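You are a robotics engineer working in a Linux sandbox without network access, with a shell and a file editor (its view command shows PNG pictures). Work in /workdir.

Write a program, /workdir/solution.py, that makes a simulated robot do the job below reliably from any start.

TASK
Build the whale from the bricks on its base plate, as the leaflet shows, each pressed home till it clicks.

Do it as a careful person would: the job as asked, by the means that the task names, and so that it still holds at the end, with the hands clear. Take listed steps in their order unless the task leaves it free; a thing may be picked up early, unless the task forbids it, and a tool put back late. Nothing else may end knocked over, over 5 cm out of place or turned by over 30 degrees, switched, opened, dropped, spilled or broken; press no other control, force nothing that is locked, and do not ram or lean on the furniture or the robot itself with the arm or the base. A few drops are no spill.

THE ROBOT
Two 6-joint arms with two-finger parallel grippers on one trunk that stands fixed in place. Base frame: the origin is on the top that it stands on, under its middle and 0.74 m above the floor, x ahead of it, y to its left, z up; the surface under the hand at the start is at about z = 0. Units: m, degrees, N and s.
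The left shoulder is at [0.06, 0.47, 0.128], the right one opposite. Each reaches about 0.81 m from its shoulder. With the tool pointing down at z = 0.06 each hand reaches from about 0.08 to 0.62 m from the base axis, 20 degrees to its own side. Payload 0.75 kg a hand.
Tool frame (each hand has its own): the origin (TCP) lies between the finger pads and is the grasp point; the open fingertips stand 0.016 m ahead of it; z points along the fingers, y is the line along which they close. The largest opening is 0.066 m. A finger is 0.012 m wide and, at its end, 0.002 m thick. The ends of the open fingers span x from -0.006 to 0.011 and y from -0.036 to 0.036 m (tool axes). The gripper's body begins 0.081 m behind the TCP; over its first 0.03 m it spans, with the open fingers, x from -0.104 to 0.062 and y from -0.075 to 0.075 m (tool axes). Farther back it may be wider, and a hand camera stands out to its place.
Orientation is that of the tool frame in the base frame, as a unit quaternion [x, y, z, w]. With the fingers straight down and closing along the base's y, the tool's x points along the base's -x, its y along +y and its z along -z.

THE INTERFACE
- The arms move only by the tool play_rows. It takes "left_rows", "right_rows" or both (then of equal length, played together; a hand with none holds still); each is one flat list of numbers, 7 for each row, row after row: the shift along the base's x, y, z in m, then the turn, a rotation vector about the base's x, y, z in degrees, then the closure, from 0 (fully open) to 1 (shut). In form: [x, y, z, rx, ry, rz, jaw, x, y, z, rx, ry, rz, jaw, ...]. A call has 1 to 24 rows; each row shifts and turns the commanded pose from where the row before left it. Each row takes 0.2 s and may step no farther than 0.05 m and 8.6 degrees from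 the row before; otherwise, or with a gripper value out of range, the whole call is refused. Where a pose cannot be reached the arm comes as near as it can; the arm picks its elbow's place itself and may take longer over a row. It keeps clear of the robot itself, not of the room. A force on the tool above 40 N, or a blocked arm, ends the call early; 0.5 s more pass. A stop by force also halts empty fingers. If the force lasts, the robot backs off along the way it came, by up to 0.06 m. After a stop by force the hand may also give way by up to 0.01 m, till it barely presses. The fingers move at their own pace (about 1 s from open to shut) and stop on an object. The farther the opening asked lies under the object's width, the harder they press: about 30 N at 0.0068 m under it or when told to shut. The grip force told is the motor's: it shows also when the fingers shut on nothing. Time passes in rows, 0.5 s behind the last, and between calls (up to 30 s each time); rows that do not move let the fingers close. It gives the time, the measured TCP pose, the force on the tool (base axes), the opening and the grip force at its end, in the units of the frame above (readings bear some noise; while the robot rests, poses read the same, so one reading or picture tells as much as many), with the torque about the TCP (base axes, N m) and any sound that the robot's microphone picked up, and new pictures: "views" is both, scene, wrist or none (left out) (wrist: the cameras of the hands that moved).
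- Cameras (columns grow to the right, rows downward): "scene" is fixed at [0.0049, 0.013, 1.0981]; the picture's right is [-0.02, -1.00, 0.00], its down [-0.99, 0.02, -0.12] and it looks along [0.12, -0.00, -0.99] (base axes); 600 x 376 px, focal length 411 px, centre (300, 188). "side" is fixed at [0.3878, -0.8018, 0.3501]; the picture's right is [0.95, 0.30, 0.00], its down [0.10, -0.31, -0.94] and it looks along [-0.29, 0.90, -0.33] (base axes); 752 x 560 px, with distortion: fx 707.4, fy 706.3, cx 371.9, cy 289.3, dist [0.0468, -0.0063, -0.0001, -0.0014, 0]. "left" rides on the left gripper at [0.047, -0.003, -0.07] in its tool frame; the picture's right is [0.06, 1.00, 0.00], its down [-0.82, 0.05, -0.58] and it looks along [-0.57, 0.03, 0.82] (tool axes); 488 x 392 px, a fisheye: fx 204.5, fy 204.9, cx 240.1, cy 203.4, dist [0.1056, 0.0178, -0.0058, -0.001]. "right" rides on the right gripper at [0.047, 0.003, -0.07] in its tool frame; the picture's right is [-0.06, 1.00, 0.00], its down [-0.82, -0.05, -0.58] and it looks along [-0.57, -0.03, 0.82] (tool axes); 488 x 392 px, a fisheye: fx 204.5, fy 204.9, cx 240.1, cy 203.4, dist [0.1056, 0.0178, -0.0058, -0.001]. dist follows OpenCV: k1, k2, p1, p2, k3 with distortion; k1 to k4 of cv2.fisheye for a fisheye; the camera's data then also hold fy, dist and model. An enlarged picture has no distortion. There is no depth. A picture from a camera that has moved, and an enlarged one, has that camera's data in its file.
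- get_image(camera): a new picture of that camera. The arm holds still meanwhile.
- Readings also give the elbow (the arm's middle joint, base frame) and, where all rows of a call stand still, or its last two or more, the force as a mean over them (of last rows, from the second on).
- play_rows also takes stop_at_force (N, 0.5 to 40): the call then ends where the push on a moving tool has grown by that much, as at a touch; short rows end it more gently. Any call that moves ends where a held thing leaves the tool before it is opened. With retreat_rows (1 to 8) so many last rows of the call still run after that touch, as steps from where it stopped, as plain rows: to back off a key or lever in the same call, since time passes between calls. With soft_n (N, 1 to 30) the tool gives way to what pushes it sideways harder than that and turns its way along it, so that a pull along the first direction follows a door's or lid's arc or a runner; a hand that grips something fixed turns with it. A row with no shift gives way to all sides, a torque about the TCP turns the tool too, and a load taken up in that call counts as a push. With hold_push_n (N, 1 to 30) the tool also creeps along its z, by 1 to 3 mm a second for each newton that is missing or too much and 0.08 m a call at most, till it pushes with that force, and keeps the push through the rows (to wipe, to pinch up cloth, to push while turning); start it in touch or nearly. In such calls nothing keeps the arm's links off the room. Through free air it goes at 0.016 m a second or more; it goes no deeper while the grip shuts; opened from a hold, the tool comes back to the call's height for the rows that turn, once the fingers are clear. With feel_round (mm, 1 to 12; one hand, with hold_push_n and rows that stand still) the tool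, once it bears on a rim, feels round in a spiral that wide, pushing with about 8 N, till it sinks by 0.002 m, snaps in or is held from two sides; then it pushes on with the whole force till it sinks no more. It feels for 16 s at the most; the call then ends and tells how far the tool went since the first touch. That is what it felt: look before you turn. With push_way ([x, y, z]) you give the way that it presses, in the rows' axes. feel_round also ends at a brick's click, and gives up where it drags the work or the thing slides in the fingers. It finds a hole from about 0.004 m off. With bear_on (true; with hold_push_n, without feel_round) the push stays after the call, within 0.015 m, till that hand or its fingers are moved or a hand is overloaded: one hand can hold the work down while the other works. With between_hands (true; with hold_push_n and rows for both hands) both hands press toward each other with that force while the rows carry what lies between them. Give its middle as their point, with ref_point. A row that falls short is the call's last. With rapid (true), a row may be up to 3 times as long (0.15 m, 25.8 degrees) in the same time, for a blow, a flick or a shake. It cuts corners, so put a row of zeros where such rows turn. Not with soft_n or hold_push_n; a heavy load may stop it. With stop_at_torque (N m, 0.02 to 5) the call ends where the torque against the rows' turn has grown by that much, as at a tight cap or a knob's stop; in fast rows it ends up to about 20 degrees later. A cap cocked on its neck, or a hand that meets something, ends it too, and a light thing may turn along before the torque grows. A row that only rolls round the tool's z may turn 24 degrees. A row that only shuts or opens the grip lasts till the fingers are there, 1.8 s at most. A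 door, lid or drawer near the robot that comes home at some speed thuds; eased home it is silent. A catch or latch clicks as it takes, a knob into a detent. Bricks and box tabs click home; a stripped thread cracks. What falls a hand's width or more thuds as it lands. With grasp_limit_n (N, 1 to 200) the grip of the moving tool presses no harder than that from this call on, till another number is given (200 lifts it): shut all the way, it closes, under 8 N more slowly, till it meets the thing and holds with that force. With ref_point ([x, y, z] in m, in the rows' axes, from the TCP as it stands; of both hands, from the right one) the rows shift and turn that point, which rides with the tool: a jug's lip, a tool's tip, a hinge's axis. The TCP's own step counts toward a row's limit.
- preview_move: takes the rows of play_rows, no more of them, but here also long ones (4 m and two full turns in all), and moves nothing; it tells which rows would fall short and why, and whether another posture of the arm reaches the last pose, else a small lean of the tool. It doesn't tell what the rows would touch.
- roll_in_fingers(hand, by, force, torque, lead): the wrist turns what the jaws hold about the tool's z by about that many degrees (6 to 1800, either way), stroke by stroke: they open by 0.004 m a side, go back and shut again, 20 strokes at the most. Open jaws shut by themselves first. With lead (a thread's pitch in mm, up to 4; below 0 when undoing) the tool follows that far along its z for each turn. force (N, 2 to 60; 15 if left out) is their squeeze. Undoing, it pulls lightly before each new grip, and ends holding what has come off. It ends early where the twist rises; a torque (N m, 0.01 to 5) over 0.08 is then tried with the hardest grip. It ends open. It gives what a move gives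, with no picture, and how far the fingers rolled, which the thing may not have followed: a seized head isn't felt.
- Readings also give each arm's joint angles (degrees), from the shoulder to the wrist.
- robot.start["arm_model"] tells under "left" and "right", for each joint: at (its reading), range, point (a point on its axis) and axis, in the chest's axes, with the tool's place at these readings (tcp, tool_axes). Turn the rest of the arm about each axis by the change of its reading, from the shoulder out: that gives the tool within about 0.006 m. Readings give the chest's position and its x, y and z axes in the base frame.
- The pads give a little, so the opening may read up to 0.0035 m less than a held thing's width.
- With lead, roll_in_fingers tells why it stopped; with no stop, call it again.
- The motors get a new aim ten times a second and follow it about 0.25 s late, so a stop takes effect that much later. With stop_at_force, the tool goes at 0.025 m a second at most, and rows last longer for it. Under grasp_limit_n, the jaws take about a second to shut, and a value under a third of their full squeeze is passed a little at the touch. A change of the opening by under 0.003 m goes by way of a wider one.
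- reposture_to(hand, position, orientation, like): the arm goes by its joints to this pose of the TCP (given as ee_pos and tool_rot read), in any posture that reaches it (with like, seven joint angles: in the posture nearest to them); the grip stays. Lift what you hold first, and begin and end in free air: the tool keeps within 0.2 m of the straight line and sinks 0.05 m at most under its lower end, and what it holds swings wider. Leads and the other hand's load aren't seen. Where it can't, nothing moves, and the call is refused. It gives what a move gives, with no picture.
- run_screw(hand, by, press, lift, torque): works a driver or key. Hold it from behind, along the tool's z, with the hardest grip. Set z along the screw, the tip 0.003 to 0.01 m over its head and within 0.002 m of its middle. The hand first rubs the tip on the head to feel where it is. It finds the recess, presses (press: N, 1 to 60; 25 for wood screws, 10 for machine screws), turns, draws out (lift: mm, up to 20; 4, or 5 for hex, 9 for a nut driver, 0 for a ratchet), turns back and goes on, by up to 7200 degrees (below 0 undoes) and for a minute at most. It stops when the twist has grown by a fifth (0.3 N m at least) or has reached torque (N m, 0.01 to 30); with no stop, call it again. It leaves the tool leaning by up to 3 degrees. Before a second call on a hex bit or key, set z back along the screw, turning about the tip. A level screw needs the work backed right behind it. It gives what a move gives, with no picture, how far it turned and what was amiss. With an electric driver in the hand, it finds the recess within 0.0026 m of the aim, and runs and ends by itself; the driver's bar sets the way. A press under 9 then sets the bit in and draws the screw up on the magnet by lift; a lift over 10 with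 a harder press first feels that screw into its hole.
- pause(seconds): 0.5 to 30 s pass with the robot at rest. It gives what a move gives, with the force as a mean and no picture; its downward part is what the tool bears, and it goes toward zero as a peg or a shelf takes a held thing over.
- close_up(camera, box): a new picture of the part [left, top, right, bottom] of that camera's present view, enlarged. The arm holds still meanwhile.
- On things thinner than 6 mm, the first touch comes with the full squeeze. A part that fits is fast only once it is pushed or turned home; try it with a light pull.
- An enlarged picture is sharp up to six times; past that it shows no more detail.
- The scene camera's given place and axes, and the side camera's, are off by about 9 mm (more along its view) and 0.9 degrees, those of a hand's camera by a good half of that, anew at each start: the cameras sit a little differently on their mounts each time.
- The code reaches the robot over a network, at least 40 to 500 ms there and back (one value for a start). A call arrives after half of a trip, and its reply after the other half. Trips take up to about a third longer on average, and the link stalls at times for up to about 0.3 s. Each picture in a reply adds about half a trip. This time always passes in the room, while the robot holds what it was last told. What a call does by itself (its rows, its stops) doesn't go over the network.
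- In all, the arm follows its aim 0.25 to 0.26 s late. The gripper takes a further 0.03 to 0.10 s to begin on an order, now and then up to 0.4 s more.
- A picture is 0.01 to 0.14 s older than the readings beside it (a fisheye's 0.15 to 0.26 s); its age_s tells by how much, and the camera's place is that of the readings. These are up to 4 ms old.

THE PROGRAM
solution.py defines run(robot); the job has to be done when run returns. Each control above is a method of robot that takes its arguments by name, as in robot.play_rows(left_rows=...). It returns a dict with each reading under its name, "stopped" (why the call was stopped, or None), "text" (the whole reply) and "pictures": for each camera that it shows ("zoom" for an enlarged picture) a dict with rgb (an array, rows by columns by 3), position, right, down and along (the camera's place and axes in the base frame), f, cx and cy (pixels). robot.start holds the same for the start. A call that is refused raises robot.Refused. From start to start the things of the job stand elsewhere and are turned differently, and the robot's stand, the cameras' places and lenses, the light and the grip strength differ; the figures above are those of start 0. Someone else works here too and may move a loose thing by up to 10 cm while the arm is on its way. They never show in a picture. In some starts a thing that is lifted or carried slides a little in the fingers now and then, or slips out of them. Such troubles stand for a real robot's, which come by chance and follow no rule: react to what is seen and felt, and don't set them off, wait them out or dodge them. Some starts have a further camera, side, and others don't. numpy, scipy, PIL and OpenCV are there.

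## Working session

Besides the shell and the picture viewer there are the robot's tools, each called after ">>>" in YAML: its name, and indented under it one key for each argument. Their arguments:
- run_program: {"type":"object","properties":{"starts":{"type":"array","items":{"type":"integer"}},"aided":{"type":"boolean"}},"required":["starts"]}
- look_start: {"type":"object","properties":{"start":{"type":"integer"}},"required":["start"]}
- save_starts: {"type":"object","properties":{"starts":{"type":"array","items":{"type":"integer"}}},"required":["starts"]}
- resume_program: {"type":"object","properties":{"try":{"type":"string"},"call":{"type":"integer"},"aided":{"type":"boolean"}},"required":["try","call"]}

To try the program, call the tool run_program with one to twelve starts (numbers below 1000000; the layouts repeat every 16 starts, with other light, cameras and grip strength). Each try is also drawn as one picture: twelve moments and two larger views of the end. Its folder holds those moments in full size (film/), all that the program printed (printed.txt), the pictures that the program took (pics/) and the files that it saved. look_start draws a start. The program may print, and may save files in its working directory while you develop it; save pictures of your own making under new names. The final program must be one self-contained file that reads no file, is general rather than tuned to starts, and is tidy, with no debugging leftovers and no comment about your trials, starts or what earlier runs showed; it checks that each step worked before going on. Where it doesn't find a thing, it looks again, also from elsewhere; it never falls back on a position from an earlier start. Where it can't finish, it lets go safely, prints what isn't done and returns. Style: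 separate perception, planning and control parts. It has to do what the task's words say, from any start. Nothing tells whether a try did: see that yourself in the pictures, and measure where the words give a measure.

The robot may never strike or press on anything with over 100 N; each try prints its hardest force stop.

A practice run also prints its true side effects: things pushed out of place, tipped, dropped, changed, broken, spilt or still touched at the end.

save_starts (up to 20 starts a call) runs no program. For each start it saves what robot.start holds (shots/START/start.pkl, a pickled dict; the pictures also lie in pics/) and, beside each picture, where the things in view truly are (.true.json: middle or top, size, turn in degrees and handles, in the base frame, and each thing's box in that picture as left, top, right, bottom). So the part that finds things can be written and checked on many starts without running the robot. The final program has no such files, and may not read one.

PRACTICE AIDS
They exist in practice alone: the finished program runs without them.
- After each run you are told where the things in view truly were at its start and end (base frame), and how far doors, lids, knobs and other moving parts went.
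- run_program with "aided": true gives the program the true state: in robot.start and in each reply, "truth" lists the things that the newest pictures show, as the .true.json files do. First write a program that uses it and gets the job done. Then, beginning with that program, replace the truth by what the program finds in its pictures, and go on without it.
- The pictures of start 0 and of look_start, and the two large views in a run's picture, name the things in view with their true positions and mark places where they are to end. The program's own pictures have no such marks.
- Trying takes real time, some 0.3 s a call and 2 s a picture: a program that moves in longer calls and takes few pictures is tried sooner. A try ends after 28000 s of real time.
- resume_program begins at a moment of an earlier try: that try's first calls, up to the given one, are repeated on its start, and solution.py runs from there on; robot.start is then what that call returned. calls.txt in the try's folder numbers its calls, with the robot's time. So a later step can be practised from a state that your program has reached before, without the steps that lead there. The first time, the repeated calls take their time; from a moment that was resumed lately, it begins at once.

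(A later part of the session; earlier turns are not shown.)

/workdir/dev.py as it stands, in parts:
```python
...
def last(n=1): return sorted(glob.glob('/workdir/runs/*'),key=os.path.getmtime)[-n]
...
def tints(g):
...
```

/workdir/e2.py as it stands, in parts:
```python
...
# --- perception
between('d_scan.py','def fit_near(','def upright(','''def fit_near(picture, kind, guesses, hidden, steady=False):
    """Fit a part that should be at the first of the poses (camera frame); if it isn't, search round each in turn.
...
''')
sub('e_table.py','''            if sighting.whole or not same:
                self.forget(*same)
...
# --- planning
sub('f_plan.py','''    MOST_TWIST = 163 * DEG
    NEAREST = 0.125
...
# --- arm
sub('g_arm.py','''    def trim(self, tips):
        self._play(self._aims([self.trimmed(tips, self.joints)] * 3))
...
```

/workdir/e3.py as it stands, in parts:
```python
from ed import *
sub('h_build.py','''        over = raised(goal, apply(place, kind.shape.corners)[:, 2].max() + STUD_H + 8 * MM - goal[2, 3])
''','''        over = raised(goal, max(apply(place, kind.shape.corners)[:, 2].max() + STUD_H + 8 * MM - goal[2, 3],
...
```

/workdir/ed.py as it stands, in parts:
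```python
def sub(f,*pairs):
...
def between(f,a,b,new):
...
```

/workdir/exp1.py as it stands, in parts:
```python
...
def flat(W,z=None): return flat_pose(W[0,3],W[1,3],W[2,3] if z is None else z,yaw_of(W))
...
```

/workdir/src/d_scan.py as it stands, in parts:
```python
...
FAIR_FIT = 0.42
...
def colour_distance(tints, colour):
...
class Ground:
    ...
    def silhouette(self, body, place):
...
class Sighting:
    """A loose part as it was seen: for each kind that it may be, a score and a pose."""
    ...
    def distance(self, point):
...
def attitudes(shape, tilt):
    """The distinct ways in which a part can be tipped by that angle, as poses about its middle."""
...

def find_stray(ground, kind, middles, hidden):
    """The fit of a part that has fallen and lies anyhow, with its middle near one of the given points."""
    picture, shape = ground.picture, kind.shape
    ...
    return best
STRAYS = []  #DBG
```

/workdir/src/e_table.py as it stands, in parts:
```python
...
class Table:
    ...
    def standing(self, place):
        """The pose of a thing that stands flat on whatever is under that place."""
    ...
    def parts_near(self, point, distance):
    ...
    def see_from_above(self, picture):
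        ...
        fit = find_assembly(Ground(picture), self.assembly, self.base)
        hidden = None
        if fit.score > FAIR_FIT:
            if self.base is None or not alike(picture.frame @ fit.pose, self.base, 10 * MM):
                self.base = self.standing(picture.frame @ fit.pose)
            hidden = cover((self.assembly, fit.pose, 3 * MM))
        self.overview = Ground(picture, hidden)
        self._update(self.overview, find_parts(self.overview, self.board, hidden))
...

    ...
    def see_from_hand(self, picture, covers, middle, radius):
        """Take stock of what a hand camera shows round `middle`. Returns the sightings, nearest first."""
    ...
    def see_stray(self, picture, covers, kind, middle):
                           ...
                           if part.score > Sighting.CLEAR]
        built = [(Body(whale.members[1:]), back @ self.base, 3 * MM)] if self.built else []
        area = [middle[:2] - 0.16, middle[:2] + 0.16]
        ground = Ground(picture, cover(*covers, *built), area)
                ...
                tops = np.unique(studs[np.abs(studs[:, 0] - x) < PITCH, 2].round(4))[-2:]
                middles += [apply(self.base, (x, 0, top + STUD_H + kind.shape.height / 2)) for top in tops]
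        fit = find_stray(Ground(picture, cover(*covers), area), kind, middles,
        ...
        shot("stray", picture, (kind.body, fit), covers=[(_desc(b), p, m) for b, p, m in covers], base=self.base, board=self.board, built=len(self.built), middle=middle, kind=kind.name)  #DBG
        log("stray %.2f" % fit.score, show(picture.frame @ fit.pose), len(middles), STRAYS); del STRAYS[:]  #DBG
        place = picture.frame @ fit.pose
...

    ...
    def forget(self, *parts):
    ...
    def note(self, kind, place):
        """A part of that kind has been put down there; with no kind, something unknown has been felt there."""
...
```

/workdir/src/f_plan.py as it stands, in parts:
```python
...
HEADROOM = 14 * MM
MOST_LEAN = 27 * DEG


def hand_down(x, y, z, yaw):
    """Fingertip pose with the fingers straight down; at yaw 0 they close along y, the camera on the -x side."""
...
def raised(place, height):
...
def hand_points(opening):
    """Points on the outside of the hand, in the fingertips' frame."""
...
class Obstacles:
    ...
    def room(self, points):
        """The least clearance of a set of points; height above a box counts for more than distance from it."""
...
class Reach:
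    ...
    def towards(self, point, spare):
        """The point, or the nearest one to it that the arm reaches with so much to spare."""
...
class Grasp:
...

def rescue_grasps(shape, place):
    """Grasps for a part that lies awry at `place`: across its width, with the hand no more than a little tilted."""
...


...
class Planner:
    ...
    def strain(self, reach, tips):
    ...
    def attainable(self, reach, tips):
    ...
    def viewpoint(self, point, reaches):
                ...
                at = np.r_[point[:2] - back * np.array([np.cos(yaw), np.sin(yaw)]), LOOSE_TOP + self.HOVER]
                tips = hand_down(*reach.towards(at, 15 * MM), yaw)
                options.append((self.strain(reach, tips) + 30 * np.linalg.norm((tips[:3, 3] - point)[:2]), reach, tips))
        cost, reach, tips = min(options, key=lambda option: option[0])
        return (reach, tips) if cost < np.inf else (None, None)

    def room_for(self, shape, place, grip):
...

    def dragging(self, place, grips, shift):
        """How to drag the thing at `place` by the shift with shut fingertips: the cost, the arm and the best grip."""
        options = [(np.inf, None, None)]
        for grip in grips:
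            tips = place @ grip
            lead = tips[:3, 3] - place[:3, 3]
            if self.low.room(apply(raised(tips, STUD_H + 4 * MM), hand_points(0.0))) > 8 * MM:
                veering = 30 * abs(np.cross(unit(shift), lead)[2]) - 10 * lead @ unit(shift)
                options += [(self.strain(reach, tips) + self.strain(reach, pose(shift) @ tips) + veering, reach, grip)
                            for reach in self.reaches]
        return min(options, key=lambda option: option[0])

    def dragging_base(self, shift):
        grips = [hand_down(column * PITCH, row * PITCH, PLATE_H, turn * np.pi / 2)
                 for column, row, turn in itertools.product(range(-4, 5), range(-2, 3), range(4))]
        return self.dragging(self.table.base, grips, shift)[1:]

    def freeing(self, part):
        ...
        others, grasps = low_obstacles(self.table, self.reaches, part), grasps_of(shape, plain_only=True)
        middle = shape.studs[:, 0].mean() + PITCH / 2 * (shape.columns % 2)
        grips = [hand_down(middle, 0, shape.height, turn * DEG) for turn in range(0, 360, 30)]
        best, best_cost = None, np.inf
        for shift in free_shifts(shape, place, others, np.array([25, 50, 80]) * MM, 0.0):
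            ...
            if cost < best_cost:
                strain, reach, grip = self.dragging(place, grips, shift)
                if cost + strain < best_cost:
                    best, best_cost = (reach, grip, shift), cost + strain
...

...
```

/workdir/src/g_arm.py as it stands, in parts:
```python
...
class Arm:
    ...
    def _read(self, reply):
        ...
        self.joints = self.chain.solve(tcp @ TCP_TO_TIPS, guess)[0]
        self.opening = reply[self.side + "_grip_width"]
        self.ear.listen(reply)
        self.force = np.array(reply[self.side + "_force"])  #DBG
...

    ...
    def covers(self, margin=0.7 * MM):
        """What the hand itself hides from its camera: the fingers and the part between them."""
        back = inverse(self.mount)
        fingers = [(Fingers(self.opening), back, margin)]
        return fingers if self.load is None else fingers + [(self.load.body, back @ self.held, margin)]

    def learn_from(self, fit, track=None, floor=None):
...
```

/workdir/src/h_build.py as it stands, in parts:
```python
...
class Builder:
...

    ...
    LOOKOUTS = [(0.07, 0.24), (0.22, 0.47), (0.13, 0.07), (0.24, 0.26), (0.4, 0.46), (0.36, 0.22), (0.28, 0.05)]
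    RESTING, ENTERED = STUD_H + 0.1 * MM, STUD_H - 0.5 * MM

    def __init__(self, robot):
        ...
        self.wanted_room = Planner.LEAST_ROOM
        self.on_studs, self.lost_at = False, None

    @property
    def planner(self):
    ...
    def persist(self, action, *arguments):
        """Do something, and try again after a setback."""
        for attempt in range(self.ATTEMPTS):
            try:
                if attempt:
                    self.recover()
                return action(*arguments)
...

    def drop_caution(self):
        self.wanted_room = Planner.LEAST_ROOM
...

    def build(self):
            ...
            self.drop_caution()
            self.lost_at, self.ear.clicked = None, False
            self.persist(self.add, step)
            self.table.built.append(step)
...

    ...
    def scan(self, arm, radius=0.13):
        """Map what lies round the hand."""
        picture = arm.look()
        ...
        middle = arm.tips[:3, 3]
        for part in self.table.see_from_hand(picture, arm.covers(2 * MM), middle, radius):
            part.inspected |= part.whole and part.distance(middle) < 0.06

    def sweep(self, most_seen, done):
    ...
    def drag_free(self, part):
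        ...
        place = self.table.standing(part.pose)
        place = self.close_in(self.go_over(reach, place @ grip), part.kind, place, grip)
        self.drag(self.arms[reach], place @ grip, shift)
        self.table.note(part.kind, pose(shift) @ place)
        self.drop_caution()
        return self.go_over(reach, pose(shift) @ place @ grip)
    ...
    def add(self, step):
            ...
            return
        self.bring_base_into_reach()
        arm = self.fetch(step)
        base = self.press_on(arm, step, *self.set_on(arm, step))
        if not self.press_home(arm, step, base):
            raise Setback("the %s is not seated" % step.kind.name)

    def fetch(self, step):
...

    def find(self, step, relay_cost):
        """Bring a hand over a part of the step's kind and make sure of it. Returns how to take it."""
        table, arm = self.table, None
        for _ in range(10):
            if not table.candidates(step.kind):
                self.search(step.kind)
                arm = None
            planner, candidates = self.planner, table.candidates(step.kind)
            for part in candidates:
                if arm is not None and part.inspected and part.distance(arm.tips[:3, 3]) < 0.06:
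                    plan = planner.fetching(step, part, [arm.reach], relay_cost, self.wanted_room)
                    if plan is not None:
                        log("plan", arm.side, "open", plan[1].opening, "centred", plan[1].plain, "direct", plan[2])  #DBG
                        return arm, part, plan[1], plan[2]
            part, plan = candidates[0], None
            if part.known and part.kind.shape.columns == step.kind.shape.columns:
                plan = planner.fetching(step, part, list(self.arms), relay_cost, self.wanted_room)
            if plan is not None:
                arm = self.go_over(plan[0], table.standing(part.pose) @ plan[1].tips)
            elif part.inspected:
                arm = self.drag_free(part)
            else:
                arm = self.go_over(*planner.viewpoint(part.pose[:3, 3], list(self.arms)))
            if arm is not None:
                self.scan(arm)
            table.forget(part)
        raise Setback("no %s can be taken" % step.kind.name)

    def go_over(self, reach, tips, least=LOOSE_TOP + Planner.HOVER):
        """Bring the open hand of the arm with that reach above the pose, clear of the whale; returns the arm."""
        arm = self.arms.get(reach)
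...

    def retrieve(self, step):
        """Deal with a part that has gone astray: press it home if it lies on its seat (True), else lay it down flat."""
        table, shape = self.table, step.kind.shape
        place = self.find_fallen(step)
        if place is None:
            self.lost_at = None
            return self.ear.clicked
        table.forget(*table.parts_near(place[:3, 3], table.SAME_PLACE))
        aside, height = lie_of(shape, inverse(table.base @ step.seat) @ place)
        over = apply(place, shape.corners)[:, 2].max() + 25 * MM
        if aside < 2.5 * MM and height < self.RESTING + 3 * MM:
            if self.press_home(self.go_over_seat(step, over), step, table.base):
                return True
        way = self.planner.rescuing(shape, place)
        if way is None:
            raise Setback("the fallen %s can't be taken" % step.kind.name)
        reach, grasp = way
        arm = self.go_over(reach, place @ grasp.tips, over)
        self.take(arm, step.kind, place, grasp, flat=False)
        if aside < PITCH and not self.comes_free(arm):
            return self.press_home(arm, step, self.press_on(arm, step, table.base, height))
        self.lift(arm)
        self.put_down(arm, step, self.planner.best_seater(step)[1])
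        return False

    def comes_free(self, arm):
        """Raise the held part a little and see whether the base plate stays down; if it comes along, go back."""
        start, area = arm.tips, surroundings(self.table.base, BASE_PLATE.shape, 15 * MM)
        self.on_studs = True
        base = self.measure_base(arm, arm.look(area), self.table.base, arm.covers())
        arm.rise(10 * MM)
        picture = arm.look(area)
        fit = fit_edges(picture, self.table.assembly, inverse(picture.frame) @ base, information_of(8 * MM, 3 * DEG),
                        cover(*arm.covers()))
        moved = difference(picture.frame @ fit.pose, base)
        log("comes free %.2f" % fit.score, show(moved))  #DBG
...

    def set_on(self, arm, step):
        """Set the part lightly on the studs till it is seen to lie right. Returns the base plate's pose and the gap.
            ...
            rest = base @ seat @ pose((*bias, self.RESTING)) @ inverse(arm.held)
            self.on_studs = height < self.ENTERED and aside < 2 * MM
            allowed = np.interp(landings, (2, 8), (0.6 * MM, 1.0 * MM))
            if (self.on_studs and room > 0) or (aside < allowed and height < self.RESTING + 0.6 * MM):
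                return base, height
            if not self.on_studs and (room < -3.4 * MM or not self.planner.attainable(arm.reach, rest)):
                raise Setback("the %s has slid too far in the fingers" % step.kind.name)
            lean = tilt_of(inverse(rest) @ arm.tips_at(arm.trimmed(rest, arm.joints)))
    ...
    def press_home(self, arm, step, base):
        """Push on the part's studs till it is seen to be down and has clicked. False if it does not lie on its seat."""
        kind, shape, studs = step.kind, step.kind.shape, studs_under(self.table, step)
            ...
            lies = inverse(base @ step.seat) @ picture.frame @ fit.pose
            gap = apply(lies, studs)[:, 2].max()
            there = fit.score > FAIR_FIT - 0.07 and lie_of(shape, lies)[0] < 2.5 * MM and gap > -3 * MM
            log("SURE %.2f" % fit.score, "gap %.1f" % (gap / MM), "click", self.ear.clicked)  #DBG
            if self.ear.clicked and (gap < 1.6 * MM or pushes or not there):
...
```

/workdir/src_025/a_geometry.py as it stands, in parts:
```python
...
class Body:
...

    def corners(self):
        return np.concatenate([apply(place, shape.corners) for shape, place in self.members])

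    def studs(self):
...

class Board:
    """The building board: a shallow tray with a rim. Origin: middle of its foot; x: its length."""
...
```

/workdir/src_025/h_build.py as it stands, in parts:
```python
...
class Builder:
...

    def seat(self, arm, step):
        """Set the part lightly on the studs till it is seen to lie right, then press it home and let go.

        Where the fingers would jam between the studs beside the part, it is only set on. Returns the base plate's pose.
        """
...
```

View /workdir/v/l.png

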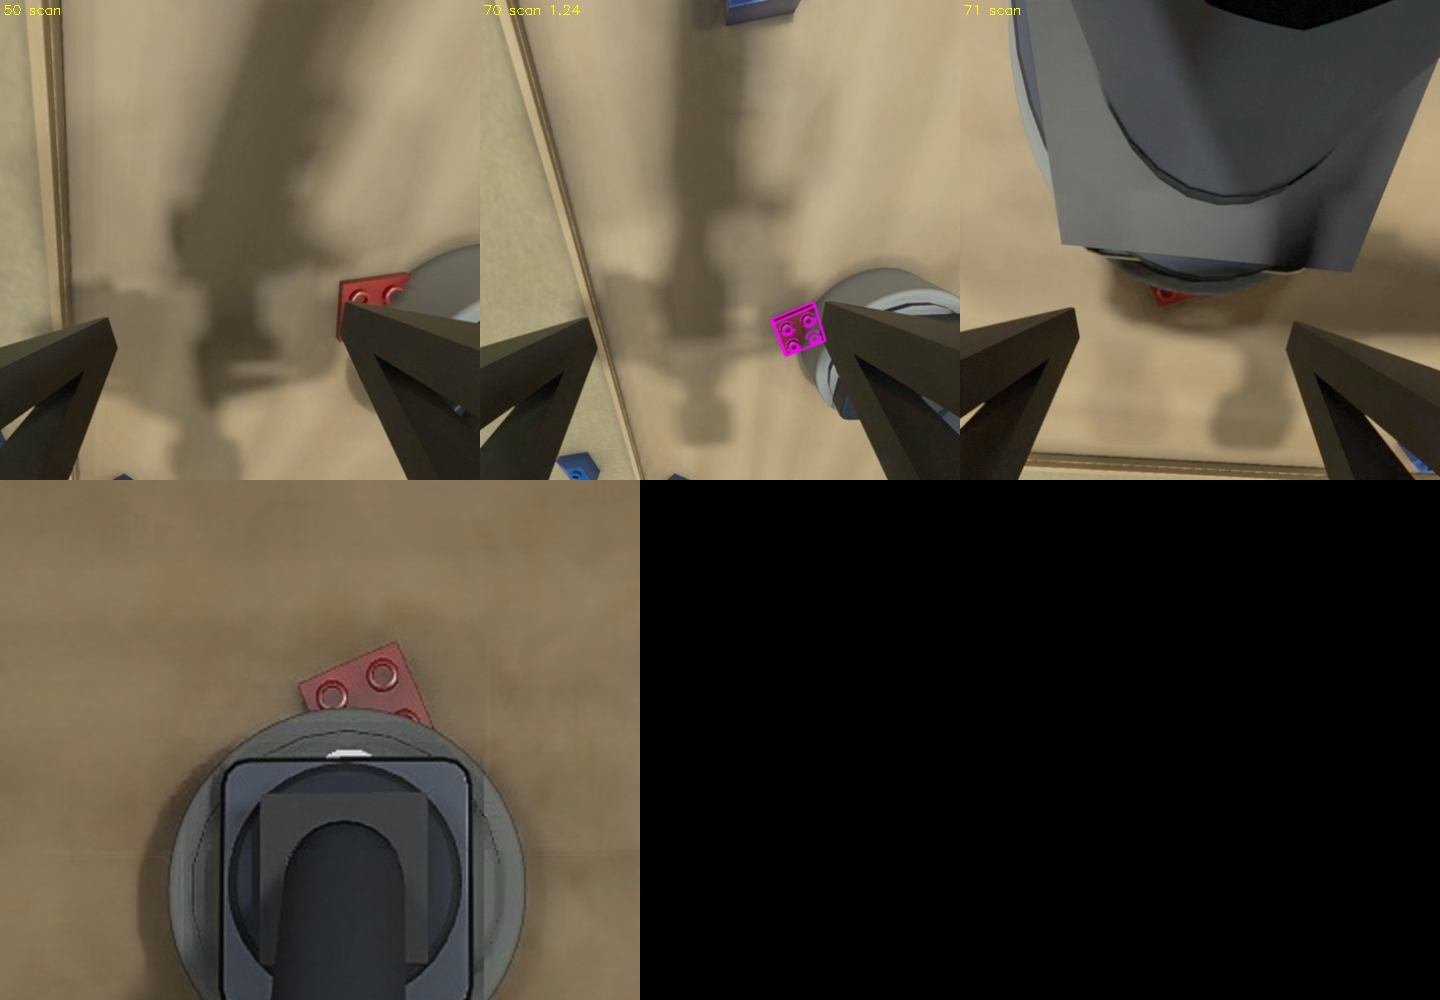

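```bash
cd /workdir && for s in 65 78; do echo "== $s"; grep -v "follow\|rim\|^ *[0-9]* *#\|hop way\|base 0" runs/028_start$s/log.txt | grep -B14 -A22 SETBACK | cut -c1-175; done | head -120
```

```text
== 65
  650 lies (1.7 -0.0 3.4 | 0.1 -0.2 -0.1) aside 1.76
  652   press 18 F [-0.8 -1.7 24.4] click False
  654   press 33 F [-3.5 -4.9 30.8] click False
  658 lies (1.8 -0.1 3.1 | 0.0 0.5 0.0) aside 1.83
  658 SURE 0.70 gap 3.2 click False
  666   press 22 F [ 2.2  4.1 25.4] click False
  670 lies (1.8 0.0 2.9 | -0.1 0.3 -0.0) aside 1.77
  670 SURE 0.67 gap 3.0 click False
  677   press 28 F [ 0.5  0.9 33. ] click False
  681 lies (1.7 -0.0 2.9 | -0.2 0.4 -0.3) aside 1.79
  681 SURE 0.67 gap 3.0 click False
  688   press 33 F [ 1.9  2.8 37.1] click False
  692 lies (1.8 0.1 3.0 | -0.2 0.3 -0.2) aside 1.81
  692 SURE 0.68 gap 3.0 click False
  692 SETBACK the blue sloped brick is not seated
  696 scan []
  696 travel right (321 -50 101.2 y88 t0.0)
  698 stray 0.70 (322 -48 61.6 y88 t0.3) 14 [((0,), np.float64(0.7030430822662649), 252)]
  698 lies (1.7 -0.2 2.4 | -0.2 0.1 -0.4) aside 1.82
  698 travel right (322 -50 105.9 y88 t0.0)
  705 lies (1.7 0.2 2.9 | 0.3 0.5 -0.4) aside 1.79
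  705 SURE 0.68 gap 3.1 click False
  713   press 22 F [-0.4 -1.4 28.5] click False
  716 lies (1.7 0.3 2.9 | -0.1 0.5 -0.4) aside 1.79
  716 SURE 0.68 gap 3.0 click False
  724   press 28 F [-2.  -4.3 27.8] click False
  728 lies (1.5 0.3 2.9 | -0.2 0.3 -0.1) aside 1.53
  728 SURE 0.67 gap 3.0 click False
  736   press 33 F [ 2.   2.4 38.5] click False
  739 lies (1.2 0.4 3.0 | -0.0 0.4 0.1) aside 1.33
  739 SURE 0.69 gap 3.0 click False
  739 travel right (322 -48 105.9 y88 t0.2)
  743 take 0.76 (-0.3 -0.7 1.0 | -0.4 0.3 0.3) [-1.37  0.43 -0.47  1.16  1.86  1.42] leeway 332
  746 grip 30.8 (-0.0 -0.2 -0.2 | 0.0 0.1 -0.0)
  748 comes free 0.58 (-0.9 -1.4 0.2 | -0.1 0.1 0.2)
  750   held 0.76 slid (1.5 0.0 0.0 | -0.8 2.4 -0.1) at [1.77 0.04 9.84]
  750 put down (148 -28 0.0 y90 t0.0)
== 78
  304   press 22 F [-3.5 -4.3 22.1] click True
  309 lies (0.0 -0.1 -0.0 | -0.2 -0.1 0.1) aside 0.11
  309 SURE 0.69 gap 0.0 click True
  309 ==== STEP 3 blue 2x4 plate
  309 travel right (300 -479 200.0 y-0 t0.0)
  314 travel left (429 97 66.4 y-63 t0.0)
  320 scan [blue 2x4 plate 1.88 (432 94 7.9 y117 t0.2)]
  320 plan left open 0.046 centred True direct False
  323 take 0.68 (-0.3 -0.1 0.2 | 0.2 0.3 0.0) [ 1.18 -0.02  0.22 -2.96 -0.14 -0.03] leeway 375
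  326 grip 30.8 (-1.1 1.0 0.4 | 0.1 0.3 0.0)
  328   held 0.66 slid (-0.1 0.0 0.1 | 0.5 -0.0 -0.0) at [1.27 0.02 2.5 ]
  328 put down (136 -40 0.0 y90 t0.0)
  328 travel left (136 -41 47.9 y-90 t0.7)
  333 opening 0.024
  333 SETBACK the blue 2x4 plate slipped out of the fingers
  340 scan [blue 2x4 plate 1.56 (133 -40 -0.2 y89 t0.7), blue 2x2 brick 1.78 (168 33 -0.3 y91 t0.2)]
  340 travel left (300 479 200.0 y-0 t0.0)
  350 travel right (133 -40 66.4 y89 t0.0)
  356 scan [blue 2x4 plate 1.95 (134 -39 -0.3 y89 t0.4), blue 2x2 brick 1.78 (170 35 -1.9 y1 t0.3)]
  356 plan right open 0.046 centred True direct True
  360 take 0.77 (0.0 -0.1 0.9 | -0.4 -0.3 0.1) [ 1.24  0.07  0.11 -2.6  -0.64 -3.56] leeway 292
  365 grip 30.6 (0.3 -0.6 0.7 | 0.1 0.2 -0.1)
  366   held 0.69 slid (-1.4 -0.0 -0.3 | -0.1 -0.2 -0.0) at [-0.85 -0.05  1.81]
  366 travel right (387 -61 60.0 y95 t0.4)
  370   held 0.65 slid (0.0 0.1 0.0 | -0.2 0.3 -0.1) at [-0.81  0.    1.82]
  370 hover 0.70 False (-3.6 2.1 0.1 | -0.2 0.2 0.1) [ 1.24  0.07  0.12 -2.58 -0.71 -3.59]
  370 lies (-6.1 -1.0 24.2 | 0.2 0.1 -0.1) aside 6.17
  375 SETBACK the right arm was stopped: stopped in row 8 (right hand): the held thing left the tool; the commanded pose is now the measured one
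  378 scan []
  378 travel right (383 -59 75.6 y95 t0.0)
  380 stray 0.67 (380 -57 37.8 y95 t1.0) 15 [((0,), np.float64(0.6655526867419229), 424)]
  380 lies (-1.8 -0.4 4.2 | 0.0 -1.0 -0.0) aside 1.80
  380 travel right (381 -59 69.7 y95 t0.0)
  388 lies (-1.8 -0.6 4.1 | -0.0 -0.4 -0.0) aside 1.93
  388 SURE 0.67 gap 4.3 click False
  396   press 26 F [-7.3 -7.4 27.6] click False
  400 lies (-1.2 -0.5 4.2 | 0.0 -0.5 0.0) aside 1.31
  400 SURE 0.66 gap 4.4 click False
  408   press 32 F [-2.9 -1.9 37. ] click False
  412 lies (-1.2 -0.5 4.2 | -0.2 -0.6 -0.0) aside 1.27
  412 SURE 0.67 gap 4.4 click False
  412 travel right (380 -57 69.7 y95 t0.0)
  416 take 0.69 (0.2 -0.5 0.2 | 0.3 0.3 -0.0) [ 1.24  0.07  0.12 -2.58 -0.71 -3.59] leeway 347
  420 grip 30.9 (-0.0 0.2 -0.5 | -0.1 -0.3 -0.1)
  422 comes free 0.69 (-0.2 -0.1 0.1 | 0.0 -0.0 0.0)
  424   held 0.70 slid (-1.3 -0.1 0.0 | -0.0 -0.3 0.2) at [-1.48 -0.12  3.67]
  424 put down (268 -100 8.0 y60 t0.0)
  424 travel right (267 -101 49.0 y60 t0.8)
  428   held 0.71 slid (-0.2 -0.0 0.2 | 0.2 -0.2 0.1) at [-1.65 -0.13  3.86]
  428 scan []
```

```bash
cd /workdir && cat > t38.py <<'EOF'
import re,glob,sys,numpy as np
# outcome of the first hard press against (height, aside) before it
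rows=[]
for r in sorted(glob.glob('runs/025_*')+glob.glob('runs/02[7-9]_*')+glob.glob('runs/03*')):
    L=open(r+'/log.txt').read().split('\n');last=None;state=0
    for i,l in enumerate(L):
        if '==== STEP' in l: step=l.split()[3]
        if 'hover' in l: state=1
        m=re.search(r'lies \((\S+) (\S+) (\S+) \|.*aside (\S+)',l)
        if m: last=[float(x) for x in m.groups()]
        m=re.search(r'press (\d+) F.*click (\w+)',l)
        if m and int(m[1])>2 and state==1:
            state=0;first=int(m[1]);seq=[]
            for x in L[i:]:
                if 'STEP' in x: break
                if 'SETBACK' in x: seq.append('X');break
                k=re.search(r'press (\d+) F.*click (\w+)',x)
                if k:
                    seq.append(k[1]+'!'*(k[2]=='True'))
                    if k[2]=='True': break
            rows.append((last[3],last[2],r[5:8]+r[-2:],step,' '.join(seq)))
for lo,hi in ((0,.4),(.4,.6),(.6,.8),(.8,1),(1,1.3),(1.3,3)):
    R=[r for r in rows if lo<=r[0]<hi and r[3]!='2'];print(lo,hi,len(R),'first',sum(r[4].count(' ')==0 for r in R),'second',sum(r[4].count(' ')==1 for r in R))
for r in sorted(rows):
    if r[0]>.8 or r[4].count(' ')>1: print(r)
EOF
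python3 t38.py; python3 t37.py 028
```

```text
0 0.4 173 first 150 second 22
0.4 0.6 36 first 24 second 11
0.6 0.8 4 first 1 second 3
0.8 1 6 first 3 second 1
1 1.3 2 first 1 second 0
1.3 3 5 first 1 second 1
(0.19, 3.5, '02562', '10', '18 33 22!')
(0.59, 4.4, '02549', '6', '18 33 33!')
(0.82, 3.2, '02554', '7', '18!')
(0.86, 3.3, '02874', '6', '18 33!')
(0.9, 3.5, '02550', '4', '18!')
(0.92, 3.4, '02555', '7', '18 33 22!')
(0.95, 2.7, '02550', '7', '18!')
(0.96, 3.2, '02549', '4', '18 33 22!')
(1.08, 3.2, '02552', '4', '18!')
(1.19, 3.4, '02548', '9', '18 33 22 28!')
(1.4, 2.5, '02551', '9', '18!')
(1.44, 3.7, '02879', '4', '18 33 22 28 X')
(1.76, 3.4, '02865', '9', '18 33 22 28 33 X')
(1.88, 3.6, '02555', '9', '18 33!')
(1.93, 4.1, '02878', '3', '26 32 2 24!')
0 62 slope 0.14 rms 1.24 -> 0.61 resid 0.58
1 23 slope 0.01 rms 0.97 -> 0.38 resid 0.38
2 2 slope -0.03 rms 0.81 -> 0.21 resid 0.17Traceback (most recent call last):
  File "/workdir/t37.py", line 16, in <module>
    P=np.array([(s[k][:2],s[k+1][:2]) for _,_,s in seqs if len(s)>k+1]);a=P[:,0].ravel();b=P[:,1].ravel()
                                                                          ~^^^^^
IndexError: too many indices for array: array is 1-dimensional, but 2 were indexed
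```

```bash
cd /workdir && cat > e4.py <<'EOF'
from ed import *
sub('a_geometry.py','''    def corners(self):
        return np.concatenate([apply(place, shape.corners) for shape, place in self.members])
''','''    def contains(self, points):
        return np.any([(apply(inverse(place), points) @ shape.planes[:, :3].T < shape.planes[:, 3]).all(1)
                       for shape, place in self.members], 0)

    def corners(self):
        return np.concatenate([apply(place, shape.corners) for shape, place in self.members])
''','''class Board:''','''# The lower end of the robot's camera mast, as a pile of cylinders in the base frame.
MAST = Body((Shape(size, size, top, "round"), pose((x, 0, 0))) for x, size, top in ((0, 6, 0.065), (-0.006, 4, 0.15)))


class Board:''')
between('d_scan.py','def find_stray(','STRAYS = []','''def find_stray(ground, kind, middles, covers, whale):
    """The fit of a part that has fallen and lies anyhow, with its middle near one of the given points.

    `whale` is the body and pose of what is built: the part can't lie inside it, nor where it is to be seen.
    """
    picture, shape = ground.picture, kind.shape
    covered, hidden = cover(*covers), cover(*covers, (*whale, 1.0 * MM))
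    core = 0.5 * (shape.corners + shape.corners.mean(0)) * (1, 1, 0) + (0, 0, shape.height / 2)

    def doubts(fit):
        patch = ground.silhouette(kind.body, picture.frame @ fit.pose) & ground.visible
        whole = len(visible_edges(picture, kind.body, fit.pose, None, 1.2 * MM)[0])
        if fit.count < max(0.55 * whole, 60) or not patch.any() or whale[0].contains(apply(inverse(whale[1]) @ fit.pose, core)).any():
            return 1.0
        under = cover((kind.body, fit.pose, -1.5 * MM))
        shown = fit_edges(picture, *whale, information_of(0.2 * MM, 0.1 * DEG),
                          lambda points: covered(points) | ~under(points), widths=(0.3,))
        off_colour = colour_distance(np.median(ground.tints[patch], 0), kind.colour)
        DOUBTS.append((round(fit.score, 2), round(shown.score, 2), shown.count, round(off_colour, 1)))  #DBG
        return (0.5 * max(0.7 - ground.other[patch].mean(), 0) + 0.1 * max(off_colour - 3, 0)
                + max(shown.score - 0.35, 0) * min(shown.count / 60, 1.5))

    step, spread, best = min(12 * DEG, 4 * MM / shape.half[0]), information_of(8 * MM, 10 * DEG), Fit(np.eye(4))
    for tilts in ((0,), (20,), (40, 90), (65, 180)):
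        starts = []
        for tilt, middle in itertools.product(np.array(tilts) * DEG, middles):
            yaws = np.arange(0, (2 * np.pi if 0 < tilt < np.pi else shape.symmetry) - 1e-3, step)
            for attitude in attitudes(shape, tilt):
                body = Body([(shape, attitude)])
                found = search_edges(picture, body, inverse(picture.frame) @ pose(middle), 0.7 * body.corners()[:, 2].max(),
                                     15 * MM, yaws, cell=1.1 * MM, keep=2)
                starts += [(score, place @ attitude) for score, place in found]
        for _, start in sorted(starts, key=lambda item: -item[0])[:30]:
            fit = fit_edges(picture, kind.body, start, spread, hidden, widths=(1.5, 1.0, 0.6, 0.3))
            if fit.score > best.score:
                fit.score -= doubts(fit)
                best = max(best, fit, key=lambda item: item.score)
        STRAYS.append((tilts, round(float(best.score), 2), best.count))  #DBG
        if best.score > 0.55:
            break
    return best
DOUBTS = []  #DBG
''')
sub('e_table.py','''        hidden = None
        if fit.score > FAIR_FIT:''','''        covers = [(MAST, inverse(picture.frame), 6 * MM)]
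        if fit.score > FAIR_FIT:''','''            hidden = cover((self.assembly, fit.pose, 3 * MM))
''','''            covers.append((self.assembly, fit.pose, 3 * MM))
        hidden = cover(*covers)
''','''        built = [(Body(whale.members[1:]), back @ self.base, 3 * MM)] if self.built else []
''','''        fit = fit_edges(picture, whale, back @ self.base, information_of(8 * MM, 3 * DEG), cover(*covers))
        base = fit.pose if fit.score > FAIR_FIT - 0.12 else back @ self.base
        built = [(Body(whale.members[1:]), base, 3 * MM)] if self.built else []
''','''middles += [apply(self.base, (x, 0,''','''middles += [apply(picture.frame @ base, (x, 0,''',
'''kind, middles,
                         cover(*covers, (whale, back @ self.base, 1.0 * MM)))''','''kind, middles, covers, (whale, base))''',
'STRAYS); del STRAYS[:]  #DBG','STRAYS); del STRAYS[:], DOUBTS[:]  #DBG')
sub('g_arm.py','''        """What the hand itself hides from its camera: the fingers and the part between them."""
        back = inverse(self.mount)
        fingers = [(Fingers(self.opening), back, margin)]
        return fingers if self.load is None else fingers + [(self.load.body, back @ self.held, margin)]
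''','''        """What the robot itself hides from the hand's camera: its fingers, the part between them and its mast."""
        back = inverse(self.mount)
        covers = [(Fingers(self.opening), back, margin)]
        if self.load is not None:
            covers.append((self.load.body, back @ self.held, margin))
        if np.linalg.norm(self.tips[:2, 3]) < 0.22:
            covers.append((MAST, inverse(self.camera), 4 * MM))
        return covers
''')
sub('f_plan.py','''                tips = hand_down(*reach.towards(at, 15 * MM), yaw)
                options.append((self.strain(reach, tips) + 30 * np.linalg.norm((tips[:3, 3] - point)[:2]), reach, tips))
''','''                tips = hand_down(*reach.towards(at, 15 * MM), yaw)
                screened = MAST.hides(apply(tips, EYE), point + circle(8)[0] * PITCH + (0, 0, PLATE_H)).mean()
                cost = self.strain(reach, tips) + 30 * np.linalg.norm((tips[:3, 3] - point)[:2]) + 10 * screened
                options.append((cost, reach, tips))
''','''MOST_LEAN = 27 * DEG
''','''MOST_LEAN = 27 * DEG
EYE = np.array([47, 0, -86]) * MM
''','''        for grip in grips:
            tips = place @ grip
            lead = tips[:3, 3] - place[:3, 3]
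            if self.low.room(apply(raised(tips, STUD_H + 4 * MM), hand_points(0.0))) > 8 * MM:
                veering = 30 * abs(np.cross(unit(shift), lead)[2]) - 10 * lead @ unit(shift)
                options += [(self.strain(reach, tips) + self.strain(reach, pose(shift) @ tips) + veering, reach, grip)
                            for reach in self.reaches]
''','''        for touch in touches:
            tips = place @ touch.tips
            lead = tips[:3, 3] - place[:3, 3]
            if self.low.room(apply(raised(tips, STUD_H + 4 * MM), hand_points(0.0))) > 8 * MM:
                cost = 30 * abs(np.cross(unit(shift), lead)[2]) - 10 * lead @ unit(shift) + 0.5 * touch.oddities
                options += [(cost + self.strain(reach, tips) + self.strain(reach, pose(shift) @ tips), reach, touch.tips)
                            for reach in self.reaches]
''','def dragging(self, place, grips, shift):','def dragging(self, place, touches, shift):',
'''        grips = [hand_down(column * PITCH, row * PITCH, PLATE_H, turn * np.pi / 2)
                 for column, row, turn in itertools.product(range(-4, 5), range(-2, 3), range(4))]
        return self.dragging(self.table.base, grips, shift)[1:]''','''        touches = [Grasp(hand_down(column * PITCH, row * PITCH, PLATE_H, turn * np.pi / 2), 0)
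                   for column, row, turn in itertools.product(range(-4, 5), range(-2, 3), range(4))]
        return self.dragging(self.table.base, touches, shift)[1:]''',
'''        middle = shape.studs[:, 0].mean() + PITCH / 2 * (shape.columns % 2)
        grips = [hand_down(middle, 0, shape.height, turn * DEG) for turn in range(0, 360, 30)]
''','''        touches = [touch for touch in touches_of(shape)
                   if min(self.strain(reach, place @ touch.tips) for reach in self.reaches) < np.inf]
''','self.dragging(place, grips, shift)\n','self.dragging(place, touches, shift)\n',
'def rescue_grasps(','''def touches_of(shape):
    """Where shut fingertips can drag a part: amid its studs or, oddly, on a corner stud or leaning."""
    spots = [((shape.studs[:, 0].mean() + PITCH / 2 * (shape.columns % 2), 0, shape.height), 0)]
    ends = np.abs(shape.studs[:, 0])
    spots += [((*stud, shape.height + STUD_H), 3) for stud in shape.studs[ends > ends.max() - MM]]
    return [Grasp(hand_down(*spot, turn * DEG) @ pose(rotation=rot((0, lean, 0))), odd + (lean != 0))
            for (spot, odd), turn, lean in itertools.product(spots, range(0, 360, 30), (0, -MOST_LEAN, MOST_LEAN))]


def rescue_grasps(''')
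sub('h_build.py','''        for part in self.table.see_from_hand(picture, arm.covers(2 * MM), middle, radius):
            part.inspected |= part.whole and part.distance(middle) < 0.06
''','''        seen = self.table.see_from_hand(picture, arm.covers(2 * MM), middle, radius)
        for part in seen:
            part.inspected |= (part.whole or part.score > Sighting.CLEAR) and part.distance(middle) < 0.06
        return seen
''','"""Map what lies round the hand."""','"""Map what lies round the hand; returns the sightings."""',
'''        place = self.close_in(self.go_over(reach, place @ grip), part.kind, place, grip)
        self.drag(self.arms[reach], place @ grip, shift)
        self.table.note(part.kind, pose(shift) @ place)
''','''        arm = self.go_over(reach, place @ grip)
        arm.set_opening(Grasp.OPENINGS[0])
        place = self.close_in(arm, part.kind, place, grip)
        self.drag(arm, place @ grip, shift)
''',
'''    RESTING, ENTERED = STUD_H + 0.1 * MM, STUD_H - 0.5 * MM''','''    RESTING, ENTERED = STUD_H + 0.1 * MM, STUD_H - 1.8 * MM
    PATIENCE = 4000''',
'''        self.on_studs, self.lost_at = False, None

    @property''','''        self.on_studs = False
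        self.lost_at = self.left_at = None

    @property''',
'''            self.lost_at, self.ear.clicked = None, False
            self.persist''','''            self.lost_at, self.left_at, self.ear.clicked = None, None, False
            self.persist''',
'''        self.bring_base_into_reach()
        arm = self.fetch(step)
        base = self.press_on(arm, step, *self.set_on(arm, step))
        if not self.press_home(arm, step, base):
            raise Setback("the %s is not seated" % step.kind.name)
''','''        self.bring_base_into_reach()
        self.seat(self.fetch(step), step)
''','''            self.on_studs = height < self.ENTERED and aside < 2 * MM
            allowed = np.interp(landings, (2, 8), (0.6 * MM, 1.0 * MM))
            if (self.on_studs and room > 0) or (aside < allowed and height < self.RESTING + 0.6 * MM):
                return base, height
            if not self.on_studs and (room < -3.4 * MM or not self.planner.attainable(arm.reach, rest)):
''','''            allowed = np.interp(landings, (2, 8), (0.55 * MM, 1.0 * MM)) + 0.8 * MM * (height < self.ENTERED)
            if aside < allowed and height < self.RESTING + 0.6 * MM:
                return base, height
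            self.on_studs = False
            if room < -3.4 * MM or not self.planner.attainable(arm.reach, rest):
''','''    def set_on(self, arm, step):''','''    def seat(self, arm, step):
        self.press_home(arm, step, self.press_on(arm, step, *self.set_on(arm, step)))

    def set_on(self, arm, step):''',
'''"""Push on the part's studs till it is seen to be down and has clicked. False if it does not lie on its seat."""''','''"""Push on the part's studs till it is seen to be down and has clicked."""''',
'''            gap = apply(lies, studs)[:, 2].max()
            there = fit.score > FAIR_FIT - 0.07 and lie_of(shape, lies)[0] < 2.5 * MM and gap > -3 * MM
''','''            gap, aside = apply(lies, studs)[:, 2].max(), lie_of(shape, lies)[0]
            there = fit.score > FAIR_FIT - 0.07 and aside < 2.5 * MM and gap > -3 * MM
''','''                return True
            if not there or (pushes > 1 and gap > 3 * MM):
                return False
            if pushes == 3:
                print("The %s is down, but no click was heard." % kind.name)
                return True
''','''                return
            if pushes == 3 and there and gap < 1.6 * MM:
                return print("The %s is down, but no click was heard." % kind.name)
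            if not there or pushes == 3 or (gap > self.ENTERED and pushes > (0 if aside > MM else 1)):
                self.left_at = picture.frame @ fit.pose if there else None
                raise Setback("the %s is not seated" % kind.name)
''')
between('h_build.py','    def find(self','    def go_over(','''    def find(self, step, relay_cost):
        """Bring a hand over a part of the step's kind and make sure of it. Returns how to take it."""
        table, arm, seen, searches = self.table, None, [], 0
        for attempt in range(12):
            if not table.candidates(step.kind):
                arm, seen, searches = None, [], searches + 1
                if searches > 3:
                    break
                self.search(step.kind)
            planner, candidates = self.planner, table.candidates(step.kind)
            for part in candidates:
                if part in seen and part.inspected and part.distance(arm.tips[:3, 3]) < 0.06:
                    plan = planner.fetching(step, part, [arm.reach], relay_cost, self.wanted_room)
                    if plan is not None:
                        log("plan", arm.side, "open", plan[1].opening, "centred", plan[1].plain, "direct", plan[2])  #DBG
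                        return arm, part, plan[1], plan[2]
            part, plan = candidates[0], None
            if part.known and part.kind.shape.columns == step.kind.shape.columns:
                plan = planner.fetching(step, part, list(self.arms), relay_cost, self.wanted_room)
            if part in seen and part.known and part.kind is step.kind and (plan is None or attempt == 8):
                arm = self.drag_free(part)
            elif plan is None:
                arm = self.go_over(*planner.viewpoint(part.pose[:3, 3], list(self.arms)))
            else:
                arm = self.go_over(plan[0], table.standing(part.pose) @ plan[1].tips)
            table.forget(part)
            seen = [] if arm is None else self.scan(arm)
        raise Setback("no %s can be taken" % step.kind.name)

''')
between('h_build.py','    def retrieve(self','    def comes_free(','''    def retrieve(self, step):
        """Deal with a part that has gone astray: get it onto its seat (True), or else lay it down flat."""
        table, shape = self.table, step.kind.shape
        tried, self.left_at = self.left_at, None
        place = self.find_fallen(step) if tried is None else tried
        if place is None:
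            self.lost_at = None
            return self.ear.clicked
        table.forget(*table.parts_near(place[:3, 3], table.SAME_PLACE))
        aside, height = lie_of(shape, inverse(table.base @ step.seat) @ place)
        over = apply(place, shape.corners)[:, 2].max() + 25 * MM
        way = self.planner.rescuing(shape, place)
        lies_right = aside < (2.5 * MM if way is None else 1.0 * MM) or (aside < 2.5 * MM and height < self.ENTERED)
        if tried is None and lies_right and height < self.RESTING + 3 * MM:
            self.press_home(self.go_over_seat(step, over), step, table.base)
            return True
        if way is None:
            raise Setback("the fallen %s can't be taken" % step.kind.name)
        reach, grasp = way
        arm = self.go_over(reach, place @ grasp.tips, over)
        self.take(arm, step.kind, place, grasp, flat=False)
        on_base = (np.abs(apply(inverse(table.base), place[:3, 3])[:2]) < BASE_PLATE.shape.half).all()
        if on_base and not self.comes_free(arm):
            if aside > 4 * MM:
                raise Setback("what was taken for the %s is fixed to the whale" % step.kind.name)
            self.press_home(arm, step, self.press_on(arm, step, table.base, height))
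            return True
        self.lift(arm)
        if arm.held[2, 2] < -0.99 and self.planner.seating(reach, step, inverse(arm.held))[0] < Planner.MOST_STRAIN:
            self.seat(arm, step)
            return True
        self.put_down(arm, step, self.planner.best_seater(step)[1])
        return False

''')
sub('h_build.py','''        for attempt in range(self.ATTEMPTS):
            try:''','''        for attempt in range(self.ATTEMPTS):
            if attempt and self.clock() > self.PATIENCE:
                break
            try:''','''    def drop_caution(self):''','''    def clock(self):
        return max(arm.clock for arm in self.arms.values())

    def drop_caution(self):''')
sub('g_arm.py','''        self.opening = reply[self.side + "_grip_width"]
''','''        self.opening, self.clock = reply[self.side + "_grip_width"], reply["clock"]
''')
EOF
python3 e4.py && ./build.sh ov0.py && cat t32.py && cat t31.py
```

```text
2583 solution.py
from dev import *
import sys
ims=[]
for run,n,kind in (('022_start39',43,GREY_2X6),('022_start39',45,GREY_2X6),('024_start37',57,GREY_2X6),('024_start37',60,GREY_2X6)):
    S=load_shots(run)
    s=S[n];e=s['extra'];p=pic_of(s);tb=Table();tb.base=e['base'];tb.board=e['board'];tb.built=LEAFLET[:2]
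    covers=[(body_of(b),T,m) for b,T,m in e['covers']]
    t0=time.process_time();f=tb.see_base(p,covers,.3);tb.base=p.frame@f.pose;print(f.score)
    P=tb.see_stray(p,covers,kind,tb.base[:3,3]);print(STATE['log'][-1][:150],time.process_time()-t0)
    if P is None: continue
    print(show(inverse(tb.base@LEAFLET[2].seat)@P))
    ims.append(draw(p,[(GREY_2X6.body,inverse(p.frame)@P,None)]))
sheet(ims,2)
from t15 import *
from multiprocessing import Pool
def one(c):
    k,n,s=c;p=pic_of(s);it=s['items'][0];rng=np.random.default_rng(n+k);o=''
    hid=cover(*[(body_of(b),T,m) for b,T,m in s['extra']['covers']]);g=Ground(p,hid)
    true=p.frame@it[2]
    for j in range(3):
        last=nudged(upright(true,Board.FLOOR),np.r_[rng.uniform(-.03,.03,2),0,0,0,rng.uniform(-.03,.03)])
        f=find_assembly(g,single(BASE_PLATE.shape),last,hid);e=np.linalg.norm(difference(f.pose,it[2])[:3])/MM
        if e>.5: o+=' %.2f e%.1f'%(f.score,e)
    return '%d:%d t%.1f z%.0f y%.0f%s'%(k,n,tilt_of(true)/DEG,true[2,3]/MM-8,wrap(yaw_of(true)-yaw_of(s['extra']['base']),np.pi)/DEG,o)
if __name__=='__main__':
    with Pool(2) as P: print(' | '.join(P.map(one,list(cases(tag='base')))))
```

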